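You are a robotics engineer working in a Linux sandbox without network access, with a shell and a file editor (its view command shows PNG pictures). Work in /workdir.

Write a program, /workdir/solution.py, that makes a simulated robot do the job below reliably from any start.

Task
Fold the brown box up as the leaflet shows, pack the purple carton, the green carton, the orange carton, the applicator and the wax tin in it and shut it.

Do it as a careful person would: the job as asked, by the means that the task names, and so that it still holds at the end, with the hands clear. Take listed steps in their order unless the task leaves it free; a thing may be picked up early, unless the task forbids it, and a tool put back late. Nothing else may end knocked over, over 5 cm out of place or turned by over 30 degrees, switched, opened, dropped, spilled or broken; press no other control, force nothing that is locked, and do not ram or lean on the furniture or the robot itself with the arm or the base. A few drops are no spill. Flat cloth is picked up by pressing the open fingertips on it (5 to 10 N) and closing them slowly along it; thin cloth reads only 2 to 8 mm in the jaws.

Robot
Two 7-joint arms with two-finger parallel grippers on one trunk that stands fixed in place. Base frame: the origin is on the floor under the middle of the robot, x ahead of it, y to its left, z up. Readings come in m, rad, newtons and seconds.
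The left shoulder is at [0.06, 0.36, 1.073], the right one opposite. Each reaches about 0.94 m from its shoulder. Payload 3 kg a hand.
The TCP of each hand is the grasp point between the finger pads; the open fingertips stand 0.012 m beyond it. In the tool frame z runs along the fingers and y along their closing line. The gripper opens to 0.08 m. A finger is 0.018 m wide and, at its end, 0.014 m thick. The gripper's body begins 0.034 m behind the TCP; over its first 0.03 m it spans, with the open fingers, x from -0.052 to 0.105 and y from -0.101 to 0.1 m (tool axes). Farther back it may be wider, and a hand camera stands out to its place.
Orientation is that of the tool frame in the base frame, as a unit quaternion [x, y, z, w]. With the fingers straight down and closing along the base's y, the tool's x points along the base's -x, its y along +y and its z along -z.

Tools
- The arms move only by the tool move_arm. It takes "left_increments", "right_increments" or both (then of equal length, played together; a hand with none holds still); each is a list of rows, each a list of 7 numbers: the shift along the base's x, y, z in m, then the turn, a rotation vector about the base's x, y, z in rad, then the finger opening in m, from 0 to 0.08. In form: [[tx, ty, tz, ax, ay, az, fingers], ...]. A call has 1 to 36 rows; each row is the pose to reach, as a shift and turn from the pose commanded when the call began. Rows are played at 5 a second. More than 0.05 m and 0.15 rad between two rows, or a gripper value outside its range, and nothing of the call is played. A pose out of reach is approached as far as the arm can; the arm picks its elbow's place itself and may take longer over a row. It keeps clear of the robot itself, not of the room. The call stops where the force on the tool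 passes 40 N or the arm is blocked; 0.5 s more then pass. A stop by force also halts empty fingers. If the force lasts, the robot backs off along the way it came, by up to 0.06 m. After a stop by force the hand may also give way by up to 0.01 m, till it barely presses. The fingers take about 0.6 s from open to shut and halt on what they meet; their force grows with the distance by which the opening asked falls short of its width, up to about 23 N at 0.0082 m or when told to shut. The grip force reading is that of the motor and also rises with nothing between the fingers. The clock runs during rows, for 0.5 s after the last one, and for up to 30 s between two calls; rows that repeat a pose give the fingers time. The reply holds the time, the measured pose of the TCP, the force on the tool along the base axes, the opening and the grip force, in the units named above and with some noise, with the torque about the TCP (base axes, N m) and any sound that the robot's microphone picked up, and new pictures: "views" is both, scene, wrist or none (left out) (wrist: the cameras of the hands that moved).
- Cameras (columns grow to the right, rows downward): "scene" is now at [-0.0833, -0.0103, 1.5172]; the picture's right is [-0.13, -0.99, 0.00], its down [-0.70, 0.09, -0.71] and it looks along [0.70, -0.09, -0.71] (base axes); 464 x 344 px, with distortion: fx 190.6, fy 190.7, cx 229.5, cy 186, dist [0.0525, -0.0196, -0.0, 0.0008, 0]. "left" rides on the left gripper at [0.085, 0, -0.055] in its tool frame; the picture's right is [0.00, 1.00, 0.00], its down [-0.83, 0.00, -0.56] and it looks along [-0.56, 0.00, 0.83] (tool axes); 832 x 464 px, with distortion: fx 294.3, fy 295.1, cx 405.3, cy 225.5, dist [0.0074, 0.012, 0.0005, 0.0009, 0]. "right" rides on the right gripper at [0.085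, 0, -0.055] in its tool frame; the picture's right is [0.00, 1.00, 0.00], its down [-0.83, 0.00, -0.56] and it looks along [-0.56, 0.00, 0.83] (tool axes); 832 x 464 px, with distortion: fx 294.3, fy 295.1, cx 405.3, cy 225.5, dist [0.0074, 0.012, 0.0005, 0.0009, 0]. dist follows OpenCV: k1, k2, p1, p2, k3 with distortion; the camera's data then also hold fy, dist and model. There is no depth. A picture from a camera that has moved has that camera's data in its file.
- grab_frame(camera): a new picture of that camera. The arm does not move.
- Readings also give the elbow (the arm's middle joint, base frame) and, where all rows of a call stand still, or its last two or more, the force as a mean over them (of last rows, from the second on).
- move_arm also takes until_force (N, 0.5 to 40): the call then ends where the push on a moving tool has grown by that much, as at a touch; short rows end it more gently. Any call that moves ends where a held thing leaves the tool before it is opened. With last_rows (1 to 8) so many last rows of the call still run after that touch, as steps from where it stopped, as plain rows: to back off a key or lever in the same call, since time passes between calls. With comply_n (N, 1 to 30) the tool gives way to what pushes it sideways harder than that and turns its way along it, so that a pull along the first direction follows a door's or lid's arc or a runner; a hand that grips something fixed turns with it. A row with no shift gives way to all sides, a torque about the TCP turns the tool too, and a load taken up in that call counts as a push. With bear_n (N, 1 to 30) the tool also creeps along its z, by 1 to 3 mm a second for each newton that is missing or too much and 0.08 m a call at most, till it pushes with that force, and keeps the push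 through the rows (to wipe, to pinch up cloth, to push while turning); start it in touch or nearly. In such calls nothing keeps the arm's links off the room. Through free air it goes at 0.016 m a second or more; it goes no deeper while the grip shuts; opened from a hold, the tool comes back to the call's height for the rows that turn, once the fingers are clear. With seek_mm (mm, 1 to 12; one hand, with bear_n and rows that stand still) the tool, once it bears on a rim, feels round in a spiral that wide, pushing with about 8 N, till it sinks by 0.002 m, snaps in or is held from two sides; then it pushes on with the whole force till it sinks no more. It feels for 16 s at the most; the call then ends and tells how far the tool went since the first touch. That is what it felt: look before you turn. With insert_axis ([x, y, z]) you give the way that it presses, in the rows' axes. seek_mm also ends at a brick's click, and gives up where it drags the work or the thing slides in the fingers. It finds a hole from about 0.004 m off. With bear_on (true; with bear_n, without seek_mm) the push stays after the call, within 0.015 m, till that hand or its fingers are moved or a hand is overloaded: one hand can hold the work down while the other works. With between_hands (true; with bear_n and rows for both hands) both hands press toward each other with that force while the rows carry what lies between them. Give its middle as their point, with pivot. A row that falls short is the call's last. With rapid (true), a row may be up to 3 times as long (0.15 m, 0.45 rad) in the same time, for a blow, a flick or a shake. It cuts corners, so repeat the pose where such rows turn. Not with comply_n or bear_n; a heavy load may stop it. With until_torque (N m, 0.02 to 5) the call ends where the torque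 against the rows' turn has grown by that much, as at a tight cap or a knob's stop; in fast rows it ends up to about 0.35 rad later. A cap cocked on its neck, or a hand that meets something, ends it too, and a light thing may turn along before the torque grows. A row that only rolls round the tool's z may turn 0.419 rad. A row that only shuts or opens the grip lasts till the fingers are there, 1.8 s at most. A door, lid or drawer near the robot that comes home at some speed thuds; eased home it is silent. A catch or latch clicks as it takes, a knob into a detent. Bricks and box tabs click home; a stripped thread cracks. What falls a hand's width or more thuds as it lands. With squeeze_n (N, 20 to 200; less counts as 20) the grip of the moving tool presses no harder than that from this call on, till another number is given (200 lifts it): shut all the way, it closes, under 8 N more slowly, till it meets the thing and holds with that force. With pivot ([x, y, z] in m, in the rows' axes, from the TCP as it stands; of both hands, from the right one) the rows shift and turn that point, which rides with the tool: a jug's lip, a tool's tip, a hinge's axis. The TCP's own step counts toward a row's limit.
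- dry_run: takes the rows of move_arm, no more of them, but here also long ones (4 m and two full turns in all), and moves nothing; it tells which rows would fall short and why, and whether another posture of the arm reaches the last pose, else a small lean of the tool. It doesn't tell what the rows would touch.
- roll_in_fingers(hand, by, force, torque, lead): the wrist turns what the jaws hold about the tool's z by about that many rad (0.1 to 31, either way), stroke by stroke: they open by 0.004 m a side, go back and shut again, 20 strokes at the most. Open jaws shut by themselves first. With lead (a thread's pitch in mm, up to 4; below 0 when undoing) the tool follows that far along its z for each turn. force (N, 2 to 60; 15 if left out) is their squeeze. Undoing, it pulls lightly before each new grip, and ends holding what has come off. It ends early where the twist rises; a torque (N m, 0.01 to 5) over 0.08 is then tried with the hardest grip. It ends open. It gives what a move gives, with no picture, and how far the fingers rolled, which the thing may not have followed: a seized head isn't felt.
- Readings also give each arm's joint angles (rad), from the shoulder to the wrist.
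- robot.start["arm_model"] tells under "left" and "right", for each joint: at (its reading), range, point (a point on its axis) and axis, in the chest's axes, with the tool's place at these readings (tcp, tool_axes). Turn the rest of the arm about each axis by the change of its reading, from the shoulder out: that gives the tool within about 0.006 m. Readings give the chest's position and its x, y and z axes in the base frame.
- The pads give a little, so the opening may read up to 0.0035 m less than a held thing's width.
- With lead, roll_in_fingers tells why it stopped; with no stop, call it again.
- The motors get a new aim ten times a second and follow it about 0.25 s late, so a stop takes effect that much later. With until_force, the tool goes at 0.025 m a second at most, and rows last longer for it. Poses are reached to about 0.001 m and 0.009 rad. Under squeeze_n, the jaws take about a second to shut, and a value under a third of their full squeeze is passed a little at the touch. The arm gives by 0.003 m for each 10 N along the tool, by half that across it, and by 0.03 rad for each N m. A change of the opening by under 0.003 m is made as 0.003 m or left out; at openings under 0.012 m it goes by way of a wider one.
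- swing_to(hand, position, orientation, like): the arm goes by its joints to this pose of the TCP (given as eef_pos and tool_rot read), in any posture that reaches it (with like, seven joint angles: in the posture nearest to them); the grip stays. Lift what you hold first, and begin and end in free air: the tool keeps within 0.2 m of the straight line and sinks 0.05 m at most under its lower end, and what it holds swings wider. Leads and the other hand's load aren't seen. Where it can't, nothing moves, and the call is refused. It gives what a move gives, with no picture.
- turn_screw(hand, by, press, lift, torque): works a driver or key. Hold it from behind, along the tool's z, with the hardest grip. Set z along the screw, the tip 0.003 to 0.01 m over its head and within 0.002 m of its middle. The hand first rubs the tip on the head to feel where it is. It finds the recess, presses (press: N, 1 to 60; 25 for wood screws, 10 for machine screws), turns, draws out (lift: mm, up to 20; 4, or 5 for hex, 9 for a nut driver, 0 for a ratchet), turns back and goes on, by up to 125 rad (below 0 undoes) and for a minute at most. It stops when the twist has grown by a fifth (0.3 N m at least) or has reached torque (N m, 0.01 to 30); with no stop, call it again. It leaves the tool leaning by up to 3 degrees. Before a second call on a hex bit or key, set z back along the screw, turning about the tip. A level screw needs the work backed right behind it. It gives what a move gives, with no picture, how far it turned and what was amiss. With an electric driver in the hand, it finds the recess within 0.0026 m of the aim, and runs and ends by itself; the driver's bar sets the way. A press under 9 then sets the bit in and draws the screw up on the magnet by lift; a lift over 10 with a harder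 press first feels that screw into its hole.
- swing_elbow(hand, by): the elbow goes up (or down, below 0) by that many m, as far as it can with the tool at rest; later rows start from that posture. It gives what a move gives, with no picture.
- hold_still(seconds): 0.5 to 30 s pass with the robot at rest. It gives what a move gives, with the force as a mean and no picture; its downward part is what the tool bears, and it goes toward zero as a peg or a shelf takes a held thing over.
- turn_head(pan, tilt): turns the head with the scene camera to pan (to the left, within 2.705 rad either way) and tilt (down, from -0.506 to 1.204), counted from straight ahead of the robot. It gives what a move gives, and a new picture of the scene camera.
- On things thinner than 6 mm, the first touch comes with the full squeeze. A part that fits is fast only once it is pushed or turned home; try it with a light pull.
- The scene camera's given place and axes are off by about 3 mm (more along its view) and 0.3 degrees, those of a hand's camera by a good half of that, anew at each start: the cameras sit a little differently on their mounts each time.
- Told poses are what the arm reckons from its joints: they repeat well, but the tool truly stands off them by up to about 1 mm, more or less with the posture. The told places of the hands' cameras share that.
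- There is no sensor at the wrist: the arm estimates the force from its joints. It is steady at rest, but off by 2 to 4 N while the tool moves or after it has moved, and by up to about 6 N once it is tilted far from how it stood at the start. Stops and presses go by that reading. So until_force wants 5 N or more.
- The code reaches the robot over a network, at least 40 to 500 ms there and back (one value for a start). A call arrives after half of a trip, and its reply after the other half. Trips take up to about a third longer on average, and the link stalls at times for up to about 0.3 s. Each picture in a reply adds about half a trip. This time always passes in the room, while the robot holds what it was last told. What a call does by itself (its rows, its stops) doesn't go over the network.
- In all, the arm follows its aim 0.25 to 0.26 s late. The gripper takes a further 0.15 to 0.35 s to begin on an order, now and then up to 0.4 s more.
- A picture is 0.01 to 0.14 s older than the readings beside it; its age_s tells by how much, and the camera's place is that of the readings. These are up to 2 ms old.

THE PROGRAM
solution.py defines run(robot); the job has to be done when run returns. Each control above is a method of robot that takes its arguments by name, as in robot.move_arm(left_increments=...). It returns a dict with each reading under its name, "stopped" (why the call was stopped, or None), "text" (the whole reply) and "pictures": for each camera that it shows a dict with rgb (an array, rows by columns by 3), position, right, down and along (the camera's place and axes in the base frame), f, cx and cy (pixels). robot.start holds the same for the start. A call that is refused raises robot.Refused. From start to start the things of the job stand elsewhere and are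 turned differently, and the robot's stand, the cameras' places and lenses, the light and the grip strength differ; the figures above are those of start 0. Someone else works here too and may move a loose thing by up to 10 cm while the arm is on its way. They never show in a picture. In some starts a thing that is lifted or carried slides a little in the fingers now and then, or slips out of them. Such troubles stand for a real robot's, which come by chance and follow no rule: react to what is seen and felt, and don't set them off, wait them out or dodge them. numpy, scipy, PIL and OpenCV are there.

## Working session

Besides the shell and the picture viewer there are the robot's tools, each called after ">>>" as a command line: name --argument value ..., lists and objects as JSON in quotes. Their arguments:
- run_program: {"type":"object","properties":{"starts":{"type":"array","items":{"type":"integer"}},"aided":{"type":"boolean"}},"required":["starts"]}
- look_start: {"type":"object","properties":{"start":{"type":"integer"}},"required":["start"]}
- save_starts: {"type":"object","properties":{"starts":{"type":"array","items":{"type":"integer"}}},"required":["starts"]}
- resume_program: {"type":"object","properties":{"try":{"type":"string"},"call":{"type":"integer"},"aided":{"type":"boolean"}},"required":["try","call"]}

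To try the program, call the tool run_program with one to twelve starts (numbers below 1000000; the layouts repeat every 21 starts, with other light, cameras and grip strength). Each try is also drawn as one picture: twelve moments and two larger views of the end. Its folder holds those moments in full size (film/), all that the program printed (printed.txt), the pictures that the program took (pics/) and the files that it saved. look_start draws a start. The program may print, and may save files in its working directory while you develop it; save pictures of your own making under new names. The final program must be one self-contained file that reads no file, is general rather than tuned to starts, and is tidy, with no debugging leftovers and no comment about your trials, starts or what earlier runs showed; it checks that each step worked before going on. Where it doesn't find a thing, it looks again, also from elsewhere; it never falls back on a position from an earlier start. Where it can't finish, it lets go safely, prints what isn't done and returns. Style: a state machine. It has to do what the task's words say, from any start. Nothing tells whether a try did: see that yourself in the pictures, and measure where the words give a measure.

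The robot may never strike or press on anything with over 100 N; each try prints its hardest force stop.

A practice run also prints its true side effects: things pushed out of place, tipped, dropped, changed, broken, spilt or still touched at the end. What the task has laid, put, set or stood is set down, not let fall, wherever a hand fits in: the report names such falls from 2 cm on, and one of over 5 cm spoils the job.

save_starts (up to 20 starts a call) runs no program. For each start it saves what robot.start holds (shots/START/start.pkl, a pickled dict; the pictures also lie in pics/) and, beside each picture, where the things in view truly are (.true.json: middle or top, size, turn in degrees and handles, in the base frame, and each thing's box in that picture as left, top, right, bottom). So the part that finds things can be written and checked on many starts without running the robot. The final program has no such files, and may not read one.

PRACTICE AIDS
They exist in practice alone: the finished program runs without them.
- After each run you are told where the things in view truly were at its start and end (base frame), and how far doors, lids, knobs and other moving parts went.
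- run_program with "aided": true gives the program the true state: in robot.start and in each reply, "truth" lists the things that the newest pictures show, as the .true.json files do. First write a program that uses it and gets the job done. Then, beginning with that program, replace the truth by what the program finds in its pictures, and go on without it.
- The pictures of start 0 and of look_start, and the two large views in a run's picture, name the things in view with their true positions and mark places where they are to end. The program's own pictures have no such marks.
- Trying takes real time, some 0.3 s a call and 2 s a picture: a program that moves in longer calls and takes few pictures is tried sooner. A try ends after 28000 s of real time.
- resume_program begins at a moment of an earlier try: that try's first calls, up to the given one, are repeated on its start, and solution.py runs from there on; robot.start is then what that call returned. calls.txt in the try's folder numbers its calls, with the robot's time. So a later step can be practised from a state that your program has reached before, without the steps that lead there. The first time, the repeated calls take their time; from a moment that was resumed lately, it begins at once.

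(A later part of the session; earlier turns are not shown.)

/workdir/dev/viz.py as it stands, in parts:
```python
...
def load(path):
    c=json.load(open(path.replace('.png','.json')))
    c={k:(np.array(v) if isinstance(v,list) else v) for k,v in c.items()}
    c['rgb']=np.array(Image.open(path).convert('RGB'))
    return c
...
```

```bash
cd /workdir && ls && ls dev
```

```text
dev
pics
runs
shots
solution.py
start0
tmp
base0.py
base1.py
fold1.py
kin.py
m.py
viz.py
```

```bash
cd /workdir && cat dev/base1.py
```

```text
import json, math, pickle
import numpy as np
from scipy.spatial.transform import Rotation as Rot
np.set_printoptions(precision=4, suppress=True, linewidth=160)
HANDS = ('left', 'right')
TIP = 0.012
UP = np.array([0, 0, 1.0])
D = math.radians
SHOULDER = {'left': np.array([0.06, 0.36, 1.073]), 'right': np.array([0.06, -0.36, 1.073])}
def sind(a): return math.sin(D(a))
def cosd(a): return math.cos(D(a))
def unit(v):
    v = np.asarray(v, float); return v / np.linalg.norm(v)
def R_axes(z, x=None, y=None):
    z = unit(z)
    if x is not None:
        y = unit(np.cross(z, x)); x = np.cross(y, z)
    else:
        x = unit(np.cross(y, z)); y = np.cross(z, x)
    return Rot.from_matrix(np.column_stack([x, y, z]))
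def stretch(h, tip, R):
    z = R.apply([0, 0, 1]); d = tip - 0.219 * z - SHOULDER[h]
    a = d @ z
    return math.hypot(a, np.linalg.norm(d - a * z) - 0.088)
def extra(rep):
    t = rep['text'].split('head pan')[1].split('\n', 1)
    return t[1][:200] if len(t) > 1 else ''
def yaw_of(h, R):
    """hand's turn about the vertical, unwrapped to the wrist's range"""
    x = R.apply([-1, 0, 0]); z = R.apply([0, 0, 1])
    ax = np.cross(z, -UP); s = np.linalg.norm(ax)
    if s > 1e-6: x = Rot.from_rotvec(ax / s * math.atan2(s, -z[2])).apply(x)
    a = math.atan2(x[1], x[0]); mid = -1.45 if h == 'left' else 1.3
    return mid + (a - mid + math.pi) % (2 * math.pi) - math.pi

class Arms:
    def __init__(self, robot):
        self.r = robot
        self.last = robot.start
        self.pose = {}
        self.open = {h: float(np.clip(robot.start[h + '_opening'], 0, 0.08)) for h in HANDS}
        for h in HANDS: self.sync(h)
    def meas(self, h):
        return np.array(self.last[h + '_eef_pos']), Rot.from_quat(self.last[h + '_tool_rot'])
    def tip(self, h):
        p, R = self.meas(h); return p + R.apply([0, 0, TIP])
    def aim(self, h):
        p, R = self.pose[h]; return p + R.apply([0, 0, TIP]), R
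    def force(self, h):
        return np.array(self.last[h + '_force'])
    def sync(self, h):
        self.pose[h] = self.meas(h)
    def dense(self, h, way, step, turn=0.13):
        t0, R0 = self.aim(h); g = self.open[h]
        out = []
        for w in way:
            t, R = np.array(w[0], float), w[1]
            if len(w) > 2 and w[2] is not None: g = w[2]
            if stretch(h, t, R) > 0.712: print('  far', h, t, round(stretch(h, t, R), 3))
            y0, y1 = yaw_of(h, R0), yaw_of(h, R)
            L0, L1 = R0 * Rot.from_euler('z', y0), R * Rot.from_euler('z', y1)
            rv = (L1 * L0.inv()).as_rotvec()
            n = max(1, int(math.ceil(max(np.linalg.norm(t - t0) / step, (np.linalg.norm(rv) + abs(y1 - y0)) / turn) - 1e-6)))
            for i in range(1, n + 1):
                Ri = Rot.from_rotvec(rv * i / n) * L0 * Rot.from_euler('z', -(y0 + (y1 - y0) * i / n))
                out.append((t0 + (t - t0) * i / n - Ri.apply([0, 0, TIP]), Ri, g))
            t0, R0 = t, R
        return out
    def play(self, ways, step=0.04, views='none', **kw):
        P = {h: self.dense(h, w, step) for h, w in ways.items()}
        n = max(len(d) for d in P.values())
        for h in P: P[h] += [P[h][-1]] * (n - len(P[h]))
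        k = 0
        while k < n:
            m = k + 1
            while m < min(n, k + 36) and all((P[h][m][1] * self.pose[h][1].inv()).magnitude() < 2.8 for h in P): m += 1
            args = {}
            for h, d in P.items():
                p0, R0 = self.pose[h]
                args[h + '_increments'] = [[float(v) for v in (*(p - p0), *(R * R0.inv()).as_rotvec(), g)] for p, R, g in d[k:m]]
            rep = self.last = self.r.move_arm(**args, views=views if m == n else 'none', **kw)
            for h, d in P.items():
                p, R, g = d[m - 1]
                self.pose[h] = (p, R); self.open[h] = g
                if rep['stopped'] or 'bear_n' in kw: self.sync(h)
                else:
                    pm, Rm = self.meas(h)
                    e = np.linalg.norm(p - pm); a = (R * Rm.inv()).magnitude()
                    if e > 0.004 + 0.0006 * np.linalg.norm(self.force(h)) or a > 0.06:
                        print('  short', h, round(e, 4), round(a, 3), extra(rep)); self.sync(h)
            if rep['stopped']:
                if 'as much as was asked' not in rep['stopped']: print('  STOP', rep['stopped'][:150])
                return rep
            k = m
        return rep
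    def go(self, h, tip, R, g=None, **kw):
        return self.play({h: [(tip, R, g)]}, **kw)
    def shift(self, h, d, g=None, **kw):
        t, R = self.aim(h)
        return self.go(h, t + np.array(d), R, g, **kw)
    def rel(self, h, rows, **kw):
        self.last = self.r.move_arm(**{h + '_increments': [[float(v) for v in r] for r in rows]}, **kw); self.sync(h); self.open[h] = rows[-1][6]
        if self.last['stopped'] and 'as was asked' not in self.last['stopped']: print('  STOP', self.last['stopped'][:150])
        return self.last
    def over(self, h, tip, R, z=0.88):
        """waypoints up, across and down"""
        t, R0 = self.aim(h); z = max(z, tip[2])
        way = [([t[0], t[1], z], R0)] if t[2] < z - 0.005 else []
        return way + [([tip[0], tip[1], max(z, tip[2])], R), (tip, R)]
    def travel(self, h, tip, R, g=None, z=0.88, **kw):
        way = self.over(h, tip, R, z)
        way[-2] = (*way[-2], g)
        return self.play({h: way}, **kw)

class Frame:
    def __init__(self, c, yaw):
        self.o = np.array([c[0], c[1], 0.74]); self.R = Rot.from_euler('z', yaw); self.yaw = yaw
    def p(self, x, y, z): return self.o + self.R.apply([x / 1000, y / 1000, z / 1000])
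    def v(self, x, y, z): return self.R.apply([x, y, z])
    def inv(self, p): return (self.R.inv().apply(np.array(p) - self.o) * 1000).round(1)
class Hinge:
    def __init__(self, B, o, u, xdir):
        self.o = B.p(*o); self.u = B.v(*u); self.w = UP; self.xdir = B.v(*xdir)
    def p(self, a, b): return self.o + (self.u * a + self.w * b) / 1000
    def R(self, psi): return R_axes(sind(psi) * self.u - cosd(psi) * self.w, x=self.xdir)
    def inv(self, p): return (np.array([(p - self.o) @ self.u, (p - self.o) @ self.w]) * 1000).round(1)
    def pose(self, pa, pb, psi, g, gcmd=None):
        k = g / 2 + 14
        return (self.p(pa + k * cosd(psi), pb + k * sind(psi)), self.R(psi), (g if gcmd is None else gcmd) / 1000)

SHORT = {'right side': 'RS', 'left side': 'LS', 'right front ear': 'RFE', 'right back ear': 'RBE', 'left front ear': 'LFE', 'left back ear': 'LBE', 'front wall': 'FW', 'wall top': 'WT', 'inner wall': 'IW', 'back wall': 'BW', 'lid': 'LID', 'lid flap': 'FL', 'right lid wing': 'RW', 'left lid wing': 'LW'}
ANG = {}
def truth(rep, tag=None, only=None):
    T = {t['name']: t for t in rep.get('truth', [])}
    now = {SHORT[n[10:]]: t['now'] for n, t in sorted(T.items()) if n[10:] in SHORT}
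    ANG.update(now)
    b = T.get('brown box')
    if tag is not None:
        print(tag, ' '.join(f'{k}={v:.0f}' for k, v in now.items() if (abs(v) > 1.5 if only is None else k in only.split())), (b['centre'], b['yaw'], b['tilt']) if b else None)
    return T
def frame_of(T):
    b = T['brown box']
    ax = [t for n, t in T.items() if n in ('brown box right side', 'brown box left side')]
    return Frame(b['centre'], math.radians(b['yaw']))

class Job:
    def __init__(self, robot):
        self.r = robot; self.A = Arms(robot)
        T = truth(robot.start)
        self.B = frame_of(T) if 'brown box' in T else None
    def see(self, tag=None, only=None, cam='scene'):
        rep = self.r.grab_frame(camera=cam)
        T = truth(rep, tag, only)
        if 'brown box' in T: self.B = frame_of(T)
        return T
    def seen(self, tag=None, only=None):
        T = truth(self.A.last, tag, only)
        if 'brown box' in T: self.B = frame_of(T)
        return T
    def press(self, h, tip, R, g, n, z=0.88, keep=True):
        A = self.A
        A.travel(h, tip + UP * 0.008, R, g, z=z)
        A.go(h, tip + UP * 0.0005, R, step=0.002)
        A.rel(h, [[0, 0, 0, 0, 0, 0, g]] * 7, bear_n=n, **({'bear_on': True} if keep else {}))
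    def drag(self, G, at=(0, 20), h='right'):
        A, B = self.A, self.B
        self.press(h, B.p(*at, 3), R_axes(-UP, x=B.v(1, 0, 0)), 0.08, 10, keep=False)
        t = G.p(*at, 0); t[2] = A.tip(h)[2]
        A.go(h, t, R_axes(-UP, x=G.v(1, 0, 0)), step=0.008, bear_n=10)
        A.shift(h, UP * 0.12, views='wrist'); self.seen('drag')
    def pinch_lift(self, H, L, free=False, h='right', top=29):
        A = self.A
        a = 76 - L; psi = -6 if free else -3.5
        hi = H.pose(-a - 14, 10, psi, 80)
        A.travel(h, *hi)
        if free: A.play({h: [H.pose(-a - 14, 6.5, psi, 80)]}, step=0.002)
        else: A.play({h: [H.pose(-a - 14, 2, psi, 80)]}, step=0.001, until_force=5)
        A.shift(h, -H.u * 0.0055 + UP * 0.0005, step=0.002)
        ax = np.cross(H.u, H.w)
        def piv(k):
            p, R = A.meas(h); e = R.apply([0, 1, 0]); e *= np.sign(e @ H.u)
            return [float(v) for v in R.apply([0, 0, TIP]) + k * e * (A.last[h + '_opening'] / 2 + 0.012)]
        if free: A.rel(h, [[0, 0, 0, 0, 0, 0, 0.08]] * 8, bear_n=20)
        else: A.rel(h, [[0, 0, 0, *(ax * D(t)), 0.08] for t in (1, 2, 2.5, 2.5, 2.5, 2.5)], bear_n=20, pivot=piv(1))
        g = A.last[h + '_opening'] - 0.006
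        seq = [2] + list(range(5, top + (5 if free else 1), 4))
        A.rel(h, [[0, 0, 0, 0, 0, 0, g]] * 3 + [[0, 0, 0, *(ax * D(t)), g - (0.004 if t > 12 else 0)] for t in seq], bear_n=20, pivot=piv(-1))
        t, R = A.aim(h)
        A.play({h: [(t + UP * 0.004, R), (t + UP * 0.008, R, 0.08), (t + UP * 0.02 + H.u * 0.012, R), (t + UP * 0.08 + H.u * 0.012, R)]}, views='wrist'); self.seen('lift')
    def push_over(self, H, L, t0, top, h='right', half=9):
        A = self.A; R = H.R(0)
        def C(th):
            if th < 90: return (H.p(L * cosd(th) + 1.5 + half, max(1.5 + L * sind(th) - 10, 3)), R)
            return (H.p((L - 10) * cosd(th) + 1.5 * sind(th) + half, 1.5 + (L - 10) * sind(th) - 1.5 * cosd(th)), R)
        c = C(t0)[0] + H.u * 0.004
        A.travel(h, c, R, 0.0)
        A.play({h: [C(t) for t in np.linspace(t0, top, 20)]}, views='wrist'); self.seen(f'over {top} {A.force(h)}')
        A.play({h: [C(t) for t in np.linspace(top, 75, 8)] + [(C(75)[0] + UP * 0.06, R)]}, views='wrist'); self.seen('  rel')
```

```bash
cd /workdir && cat dev/fold1.py; echo ------; tail -n 80 solution.py
```

```text
def jaw(L, d, th, psi):
    """opening at which the outer pad touches the panel"""
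    r = np.linspace(0, L, 107)
    qa = r * cosd(th) + 1.5 * sind(th) + d; qb = r * sind(th) - 1.5 * cosd(th) - 1.5
    e = qa * cosd(psi) + qb * sind(psi); n = -qa * sind(psi) + qb * cosd(psi)
    ok = (n > -1.5) & (n < 18)
    return (e[ok].max() if ok.any() else e[-1]) - 9
def max_roll(g):
    w = 103 - g / 2 - 9
    return math.degrees(math.acos(4 / math.hypot(46, w)) - math.atan2(w, 46))
def foot(H, d, psi, g, z=3):
    k = g / 2 + 9
    return H.p(-d + k * cosd(psi), z + k * sind(psi)), H.R(psi)
def rows_from(ref, poses):
    t0, R0 = ref; p0 = t0 - R0.apply([0, 0, TIP])
    return [[*(t - R.apply([0, 0, TIP]) - p0), *(R * R0.inv()).as_rotvec(), g / 1000] for t, R, g in poses]
def dbg(J, h, H, tag, part):
    A = J.A; rep = A.last; T = truth(rep)
    p, R = A.meas(h); psi = math.degrees(math.asin(R.apply([0, 0, 1]) @ H.u)); f = A.force(h)
    mv = round(1000 * (np.array(T['brown box']['centre']) - J.B.o) @ H.u) if 'brown box' in T else None
    print(' ', tag, part, T.get('brown box ' + {v: k for k, v in SHORT.items()}[part], {}).get('now'), 'mv', mv, H.inv(A.tip(h)), 'psi %.0f F %.0f %.0f g %.1f gf %.0f' % (psi, f @ H.u, f[2], 1000 * rep[h + '_opening'], rep[h + '_gripper_force']))
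def fold_pass(J, H, L, s, top, part, h='right', n=22, split=2):
    A = J.A
    ta, tb = L * cosd(s) + 1.5, L * sind(s) - 1.5
    for psi0 in range(2, 26):
        d = (84 - sind(psi0) * tb) / cosd(psi0) - ta
        if -(ta + d) * sind(psi0) + tb * cosd(psi0) < 16: break
    t, R = foot(H, d, psi0, 80)
    back = -R.apply([0, 0, 1])
    A.play({h: A.over(h, t + back * 0.035, R) + [(t + back * 0.006, R, 0.08)]})
    A.go(h, t + UP * 0.0005, R, step=0.002)
    A.rel(h, [[0, 0, 0, 0, 0, 0, 0.08]] * 7, bear_n=n)
    poses = []; gq = 80; psi = psi0
    for th in np.linspace(s, top, int((top - s) / 5) + 1)[1:]:
        ta, tb = L * cosd(th) + 1.5 * sind(th) + d, L * sind(th) - 1.5 * cosd(th) - 1.5
        hook = math.degrees(math.atan2(tb, ta) - math.asin(min(1, 16 / math.hypot(ta, tb))))
        if th > 110: hook = math.degrees(math.atan2((L - 12) * sind(th) - 1.5 * cosd(th) - 1.5, (L - 12) * cosd(th) + 1.5 * sind(th) + d))
        psi = float(np.clip(min(hook, max_roll(gq - 3)), psi - 4, psi + 4))
        g = jaw(L, d, th, psi)
        if g - 2 < gq - 3: gq = max(g - 2, 12)
        poses.append((*foot(H, d, psi, gq + 2), gq))
    ref = foot(H, d, psi0, 80)
    print('pass', s, top, 'd %.0f psi0 %d' % (d, psi0), 'end psi %.0f g %.0f' % (psi, gq))
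    for idx in np.array_split(np.arange(len(poses)), split):
        ch = [poses[i] for i in idx]
        A.rel(h, rows_from(ref, ch), views='wrist'); ref = ch[-1][:2]
        dbg(J, h, H, int(idx[-1]), part)
        if A.last['stopped']: break
    t, R = A.aim(h); e = R.apply([0, 1, 0]); e *= np.sign(e @ H.u); g0 = A.last[h + '_opening']
    way = [(t + UP * 0.008, R)] + [(t + UP * 0.012 + e * (g - g0) / 2 * 0.7, R, g) for g in np.linspace(g0, 0.08, 6)[1:]]
    A.play({h: way + [(way[-1][0] + UP * 0.03, R), (way[-1][0] + UP * 0.08, H.R(0))]}, views='wrist'); A.sync(h); J.seen('  rel')
------
        else: A.rel(h, [[0, 0, 0, *(ax * D(t)), 0.08] for t in (1, 2, 2.5, 2.5, 2.5, 2.5)], bear_n=20, pivot=piv(1))
        g = A.last[h + '_opening'] - 0.006
        seq = [2] + list(range(5, top + (5 if free else 1), 4))
        A.rel(h, [[0, 0, 0, 0, 0, 0, g]] * 3 + [[0, 0, 0, *(ax * D(t)), g - (0.004 if t > 12 else 0)] for t in seq], bear_n=20, pivot=piv(-1))
        t, R = A.aim(h)
        A.play({h: [(t + UP * 0.004, R), (t + UP * 0.008, R, 0.08), (t + UP * 0.02 + H.u * 0.012, R), (t + UP * 0.08 + H.u * 0.012, R)]}, views='wrist'); self.seen('lift')
    def push_over(self, H, L, t0, top, h='right', half=9):
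        A = self.A; R = H.R(0)
        def C(th):
            if th < 90: return (H.p(L * cosd(th) + 1.5 + half, max(1.5 + L * sind(th) - 10, 3)), R)
            return (H.p((L - 10) * cosd(th) + 1.5 * sind(th) + half, 1.5 + (L - 10) * sind(th) - 1.5 * cosd(th)), R)
        c = C(t0)[0] + H.u * 0.004
        A.travel(h, c, R, 0.0)
        A.play({h: [C(t) for t in np.linspace(t0, top, 20)]}, views='wrist'); self.seen(f'over {top} {A.force(h)}')
        A.play({h: [C(t) for t in np.linspace(top, 75, 8)] + [(C(75)[0] + UP * 0.06, R)]}, views='wrist'); self.seen('  rel')

def jaw(L, d, th, psi):
    """opening at which the outer pad touches the panel"""
    r = np.linspace(0, L, 107)
    qa = r * cosd(th) + 1.5 * sind(th) + d; qb = r * sind(th) - 1.5 * cosd(th) - 1.5
    e = qa * cosd(psi) + qb * sind(psi); n = -qa * sind(psi) + qb * cosd(psi)
    ok = (n > -1.5) & (n < 18)
    return (e[ok].max() if ok.any() else e[-1]) - 9
def max_roll(g):
    w = 103 - g / 2 - 9
    return math.degrees(math.acos(4 / math.hypot(46, w)) - math.atan2(w, 46))
def foot(H, d, psi, g, z=3):
    k = g / 2 + 9
    return H.p(-d + k * cosd(psi), z + k * sind(psi)), H.R(psi)
def rows_from(ref, poses):
    t0, R0 = ref; p0 = t0 - R0.apply([0, 0, TIP])
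    return [[*(t - R.apply([0, 0, TIP]) - p0), *(R * R0.inv()).as_rotvec(), g / 1000] for t, R, g in poses]
def dbg(J, h, H, tag, part):
    A = J.A; rep = A.last; T = truth(rep)
    p, R = A.meas(h); psi = math.degrees(math.asin(R.apply([0, 0, 1]) @ H.u)); f = A.force(h)
    mv = round(1000 * (np.array(T['brown box']['centre']) - J.B.o) @ H.u) if 'brown box' in T else None
    print(' ', tag, part, T.get('brown box ' + {v: k for k, v in SHORT.items()}[part], {}).get('now'), 'mv', mv, H.inv(A.tip(h)), 'psi %.0f F %.0f %.0f g %.1f gf %.0f' % (psi, f @ H.u, f[2], 1000 * rep[h + '_opening'], rep[h + '_gripper_force']))
def fold_pass(J, H, L, s, top, part, h='right', n=22, split=2):
    A = J.A
    ta, tb = L * cosd(s) + 1.5, L * sind(s) - 1.5
    for psi0 in range(2, 26):
        d = (84 - sind(psi0) * tb) / cosd(psi0) - ta
        if -(ta + d) * sind(psi0) + tb * cosd(psi0) < 16: break
    t, R = foot(H, d, psi0, 80)
    back = -R.apply([0, 0, 1])
    A.play({h: A.over(h, t + back * 0.035, R) + [(t + back * 0.006, R, 0.08)]})
    A.go(h, t + UP * 0.0005, R, step=0.002)
    A.rel(h, [[0, 0, 0, 0, 0, 0, 0.08]] * 7, bear_n=n)
    poses = []; gq = 80; psi = psi0
    for th in np.linspace(s, top, int((top - s) / 5) + 1)[1:]:
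        ta, tb = L * cosd(th) + 1.5 * sind(th) + d, L * sind(th) - 1.5 * cosd(th) - 1.5
        hook = math.degrees(math.atan2(tb, ta) - math.asin(min(1, 16 / math.hypot(ta, tb))))
        if th > 110: hook = math.degrees(math.atan2((L - 12) * sind(th) - 1.5 * cosd(th) - 1.5, (L - 12) * cosd(th) + 1.5 * sind(th) + d))
        psi = float(np.clip(min(hook, max_roll(gq - 3)), psi - 4, psi + 4))
        g = jaw(L, d, th, psi)
        if g - 2 < gq - 3: gq = max(g - 2, 12)
        poses.append((*foot(H, d, psi, gq + 2), gq))
    ref = foot(H, d, psi0, 80)
    print('pass', s, top, 'd %.0f psi0 %d' % (d, psi0), 'end psi %.0f g %.0f' % (psi, gq))
    for idx in np.array_split(np.arange(len(poses)), split):
        ch = [poses[i] for i in idx]
        A.rel(h, rows_from(ref, ch), views='wrist'); ref = ch[-1][:2]
        dbg(J, h, H, int(idx[-1]), part)
        if A.last['stopped']: break
    t, R = A.aim(h); e = R.apply([0, 1, 0]); e *= np.sign(e @ H.u); g0 = A.last[h + '_opening']
    way = [(t + UP * 0.008, R)] + [(t + UP * 0.012 + e * (g - g0) / 2 * 0.7, R, g) for g in np.linspace(g0, 0.08, 6)[1:]]
    A.play({h: way + [(way[-1][0] + UP * 0.03, R), (way[-1][0] + UP * 0.08, H.R(0))]}, views='wrist'); A.sync(h); J.seen('  rel')
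def run(robot):
    J = Job(robot); A = J.A; h = 'right'
    for g, n, step, dx in ((0.08, 20, 0.004, -0.02), (0.0, 12, 0.004, -0.02)):
        B = J.B; R = R_axes(-UP, x=B.v(1, 0, 0))
        J.press(h, B.p(0, 50, 3), R, g, n, keep=False)
        t0 = A.tip(h); A.shift(h, [dx, 0, 0], step=step, bear_n=n); print(A.tip(h) - t0, A.force(h))
        A.shift(h, UP * 0.1, views='wrist'); A.sync(h); J.seen('drag')
    for part, sg in (('RS', 1), ('LS', -1)):
        hinge = lambda: Hinge(J.B, (sg * 101.5, 0, 0), (sg, 0, 0), (0, 1, 0))
        J.pinch_lift(hinge(), 53, free=sg > 0, top=25); A.sync(h)
        if ANG[part] < 3: continue
        fold_pass(J, hinge(), 53, ANG[part], 118, part, split=3)
        fold_pass(J, hinge(), 53, ANG[part], 150, part, split=3)
```

View /workdir/start0/pics/000_scene.png

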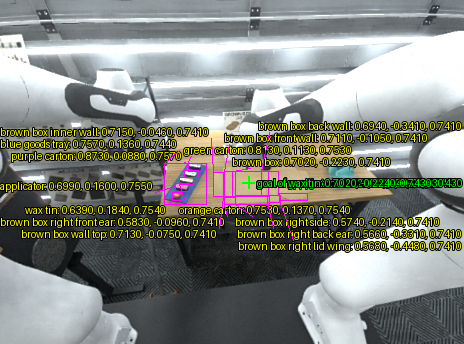

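```bash
cd /workdir && ls runs | tail -25; ls runs/016_start0 | head -20; ls runs/016_start0/film; cat start0/pics/000_scene.json | head -50; python3 -c "
import json
T=json.load(open('shots/0/pics/000_scene.true.json')) if __import__('os').path.exists('shots/0/pics/000_scene.true.json') else None
print(T)
"; ls shots/0 shots/0/pics
```

```text
002_start1
003_start0
004_start0
005_start8
006_start0
007_start0
008_start12
009_start12
010_start12
011_start0
012_start0
013_start0
014_start0
015_start0
016_start0
017_start0
018_start0
019_start0
calls.txt
film
film.png
pics
printed.txt
solution.py
00_0s.png
01_5s.png
02_11s.png
03_11s.png
04_18s.png
05_23s.png
06_30s.png
07_37s.png
08_42s.png
09_42s.png
10_48s.png
11_50s.png
{"position": [-0.0833, -0.0103, 1.5172], "right": [-0.1268, -0.9919, 0.0], "down": [-0.7004, 0.0895, -0.7081], "along": [0.7024, -0.0898, -0.7061], "f": 190.6, "cx": 229.5, "cy": 186.0, "fy": 190.7, "dist": [0.0525, -0.0196, -0.0, 0.0008, 0], "model": "radial", "age_s": 0.025}{'time_s': 0.0, 'things': [{'name': 'brown box', 'centre': [0.702, -0.223, 0.741], 'size': [0.203, 0.183, 0.003], 'yaw': 176.0, 'tilt': 0, 'foot_top_z': [0.74, 0.743], 'box': [232, 171, 268, 196]}, {'name': 'purple carton', 'centre': [0.873, 0.088, 0.757], 'size': [0.075, 0.028, 0.026], 'yaw': 68.0, 'tilt': 0, 'foot_top_z': [0.744, 0.77], 'box': [188, 163, 201, 171]}, {'name': 'brown box inside', 'top': [0.702, -0.224, 0.743], 'size': [0.176, 0.146], 'yaw': 176.0}, {'name': 'green carton', 'centre': [0.813, 0.113, 0.753], 'size': [0.07, 0.04, 0.018], 'yaw': 68.0, 'tilt': 0, 'foot_top_z': [0.744, 0.762], 'box': [184, 170, 198, 177]}, {'name': 'orange carton', 'centre': [0.753, 0.137, 0.754], 'size': [0.08, 0.026, 0.02], 'yaw': 68.0, 'tilt': 0, 'foot_top_z': [0.744, 0.764], 'box': [179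, 177, 193, 184]}, {'name': 'applicator', 'centre': [0.699, 0.16, 0.755], 'size': [0.07, 0.032, 0.022], 'yaw': 68.0, 'tilt': 0, 'foot_top_z': [0.744, 0.766], 'box': [175, 183, 189, 191]}, {'name': 'wax tin', 'centre': [0.639, 0.184, 0.754], 'size': [0.046, 0.044, 0.02], 'yaw': 68.0, 'tilt': 0, 'foot_top_z': [0.744, 0.764], 'box': [172, 192, 181, 200]}, {'name': 'brown box right side', 'centre': [0.574, -0.214, 0.741], 'moves': 'turns', 'axis': [0.07, 1.0, 0.0], 'pivot': [0.601, -0.215, 0.741], 'now': 0.0, 'shut_open': [90.0, 0.0], 'box': [235, 195, 269, 204]}, {'name': 'brown box right front ear', 'centre': [0.583, -0.096, 0.741], 'handles': [[0.589, -0.074, 0.741]], 'moves': 'turns', 'axis': [1.0, -0.07, 0.0], 'pivot': [0.58, -0.126, 0.741], 'now': -0.0, 'shut_open': [90.0, 0.0], 'box': [224, 196, 235, 204]}, {'name': 'brown box right back ear', 'centre': [0.566, -0.331, 0.741], 'handles': [[0.569, -0.354, 0.741]], 'moves': 'turns', 'axis': [-1.0, 0.07, 0.0], 'pivot': [0.568, -0.302, 0.741], 'now': 0.0, 'shut_open': [90.0, 0.0], 'box': [267, 195, 280, 202]}, {'name': 'brown box front wall', 'centre': [0.711, -0.105, 0.741], 'moves': 'turns', 'axis': [1.0, -0.07, 0.0], 'pivot': [0.709, -0.131, 0.741], 'now': -0.0, 'shut_open': [90.0, 0.0], 'box': [224, 171, 235, 197]}, {'name': 'brown box back wall', 'centre': [0.694, -0.341, 0.741], 'moves': 'turns', 'axis': [-1.0, 0.07, 0.0], 'pivot': [0.696, -0.314, 0.741], 'now': -0.0, 'shut_open': [90.0, 0.0], 'box': [261, 171, 278, 195]}, {'name': 'blue goods tray', 'centre': [0.757, 0.136, 0.744], 'size': [0.13, 0.32, 0.009], 'yaw': 68.0, 'tilt': 0, 'foot_top_z': [0.74, 0.749], 'box': [164, 163, 206, 204]}, {'name': 'brown box wall top', 'centre': [0.713, -0.075, 0.741], 'moves': 'turns', 'axis': [1.0, -0.07, 0.0], 'pivot': [0.713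, -0.078, 0.741], 'now': -0.0, 'shut_open': [90.0, 0.0], 'box': [223, 172, 224, 196]}, {'name': 'brown box right lid wing', 'centre': [0.568, -0.448, 0.741], 'handles': [[0.551, -0.46, 0.741]], 'moves': 'turns', 'axis': [0.07, 1.0, 0.0], 'pivot': [0.589, -0.447, 0.741], 'now': 0.0, 'shut_open': [90.0, 0.0], 'box': [279, 193, 307, 200]}, {'name': 'brown box inner wall', 'centre': [0.715, -0.046, 0.741], 'handles': [[0.716, -0.027, 0.741]], 'moves': 'turns', 'axis': [1.0, -0.07, 0.0], 'pivot': [0.713, -0.072, 0.741], 'now': -0.0, 'shut_open': [90.0, 0.0], 'box': [213, 172, 224, 196]}]}
shots/0:
pics
start.pkl

shots/0/pics:
000_left.json
000_left.png
000_left.true.json
000_right.json
000_right.png
000_right.true.json
000_scene.json
000_scene.png
000_scene.true.json
```

View /workdir/runs/016_start0/film.png

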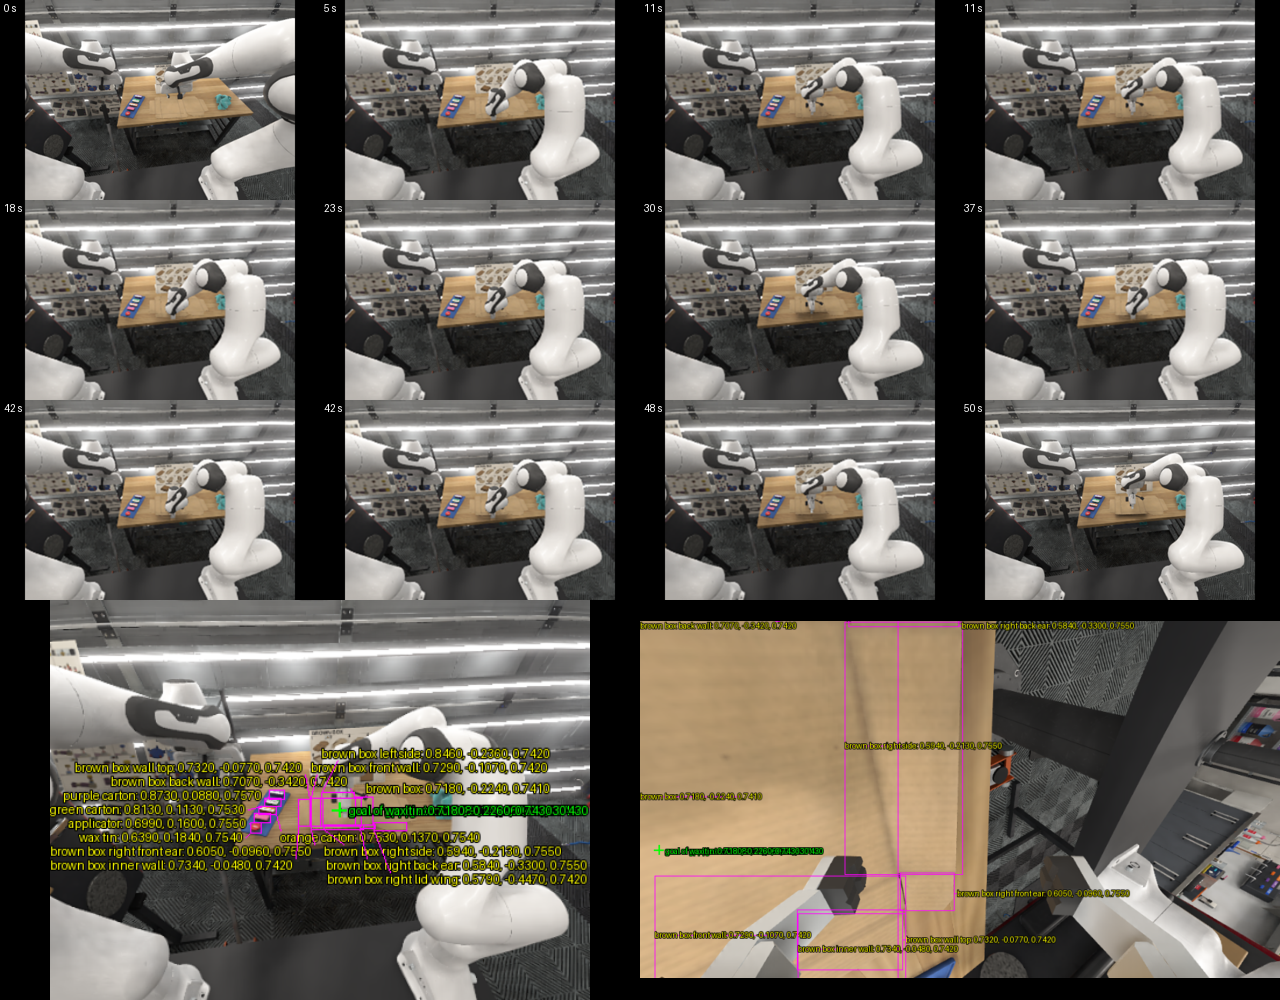

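```bash
cd /workdir && cat runs/016_start0/printed.txt; sed -n '/^def run/,$p' runs/016_start0/solution.py; ls tmp; cat runs/019_start0/printed.txt
```

```text
 BW=-0 FW=-0 IW=-0 RBE=0 RFE=-0 RW=0 RS=0 WT=-0 ([0.702, -0.223, 0.741], 176.0, 0)
touch [0.0] [0.702, -0.223] [16.9  3.5] psi -3.5 F 1 3 tq -0.08 0.0799 0.2
slide [-0.0] [0.704, -0.223] [11.6  3.6] psi -3.4 F 2 2 tq 0.11 0.0799 0.2
press [0.0] [0.704, -0.223] [10.7  1.8] psi -1.7 F 7 20 tq -0.05 0.0799 0.0
roll [7.2] [0.708, -0.223] [ 1.6 18.9] psi 22.3 F 1 30 tq 1.11 0.0697 0.0
  short right 0.0151 0.045 
up [7.2] [0.709, -0.224] [ 9.2 77.8] psi 24.9 F -0 2 tq 0.07 0.0799 0.0
touch [7.2] [0.709, -0.224] [17.   3.4] psi -3.3 F -1 3 tq -0.11 0.0799 0.0
slide [7.1] [0.71, -0.224] [11.2  3.6] psi -3.3 F 1 0 tq 0.09 0.0799 0.0
press [7.2] [0.713, -0.224] [9.1 1.7] psi -1.6 F 8 20 tq 0.45 0.0799 0.0
roll [52.1] [0.713, -0.224] [ 0.5 21.9] psi 25.6 F 1 27 tq 1.09 0.0694 0.0
  short right 0.0131 0.044 
up [22.8] [0.715, -0.224] [ 6.7 82.4] psi 28.1 F -1 2 tq -0.11 0.0799 0.0
touch [22.8] [0.715, -0.224] [16.4  3.3] psi -3.3 F 1 3 tq -0.05 0.0799 0.0
slide [22.8] [0.715, -0.224] [11.8  3.6] psi -3.3 F 2 3 tq 0.23 0.0799 0.1
press [22.8] [0.716, -0.224] [10.4  1.8] psi -1.7 F 6 20 tq -0.05 0.0797 0.0
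roll [64.4] [0.714, -0.224] [ 1.1 22.9] psi 28.2 F 3 36 tq 1.17 0.067 0.0
  short right 0.0161 0.048 
up [30.1] [0.718, -0.224] [ 7.3 80.2] psi 31.0 F -1 1 tq -0.09 0.0799 0.1
def run(robot):
    A = Arms(robot); h = 'right'
    B = frame_of(truth(robot.start))
    for sq, seq in ((0.004, (3, 8, 14, 20, 26)), (0.006, (2, 5, 9, 13, 17, 21, 25, 29)), (0.006, (3, 8, 14, 20, 26, 32))):
        H = Hinge(B, (101.5, 0, 0), (1, 0, 0), (0, 1, 0))
        a = 23
        A.play({h: [H.pose(-a - 14, 80, D(-3.5), 80), H.pose(-a - 14, 10, D(-3.5), 80)]})
        A.play({h: [H.pose(-a - 14, 2, D(-3.5), 80)]}, step=0.001, until_force=5); rp(A, h, H, 'touch')
        A.shift(h, -H.u * 0.0055 + H.w * 0.0005, step=0.002); rp(A, h, H, 'slide')
        ax = np.cross(H.u, H.w)
        def piv(k):
            p, R = A.meas(h); e = R.apply([0, 1, 0]); e *= np.sign(e @ H.u)
            return [float(v) for v in R.apply([0, 0, TIP]) + k * e * (A.last['right_opening'] / 2 + 0.012)]
        rel(A, h, [[0, 0, 0, *(ax * D(t)), 0.08] for t in (1, 2, 2.5, 2.5, 2.5, 2.5)], bear_n=20, pivot=piv(1)); rp(A, h, H, 'press')
        g = A.last['right_opening'] - sq
        rel(A, h, [[0, 0, 0, 0, 0, 0, g]] * 3 + [[0, 0, 0, *(ax * D(t)), g - (0.004 if t > 12 else 0)] for t in seq], bear_n=20, pivot=piv(-1), views='wrist'); rp(A, h, H, 'roll')
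        A.shift(h, [0, 0, 0.012])
        A.shift(h, [0, 0, 0], 0.08)
        rep = A.shift(h, [0, 0, 0.06], views='wrist'); rp(A, h, H, 'up')
        B = frame_of({t['name']: t for t in rep['truth']})
a.png
all_right.png
all_scene.png
[-0.0145  0.0002  0.0002] [ 7.8  0.  18.7]
  short right 0.0139 0.014 
drag  ([0.688, -0.222, 0.742], 176.0, 0)
[-0.0163 -0.0003  0.    ] [ 4.6  0.6 11.4]
  short right 0.0094 0.008 
drag  ([0.672, -0.222, 0.741], 176.0, 0)
  STOP stopped in row 3 (right hand): the force on the tool passed its limit at 40 N (the readings are from after the stop); the commanded pose is now the me
  STOP stopped in row 7 (right hand): the force on the tool passed its limit at 40 N (the readings are from after the stop); the commanded pose is now the me
lift  ([0.68, -0.223, 0.741], 176.0, 0)
  STOP stopped in row 9 (right hand): the force on the tool passed its limit at 40 N (the readings are from after the stop); the commanded pose is now the me
lift  ([0.682, -0.223, 0.741], 176.0, 0)
```

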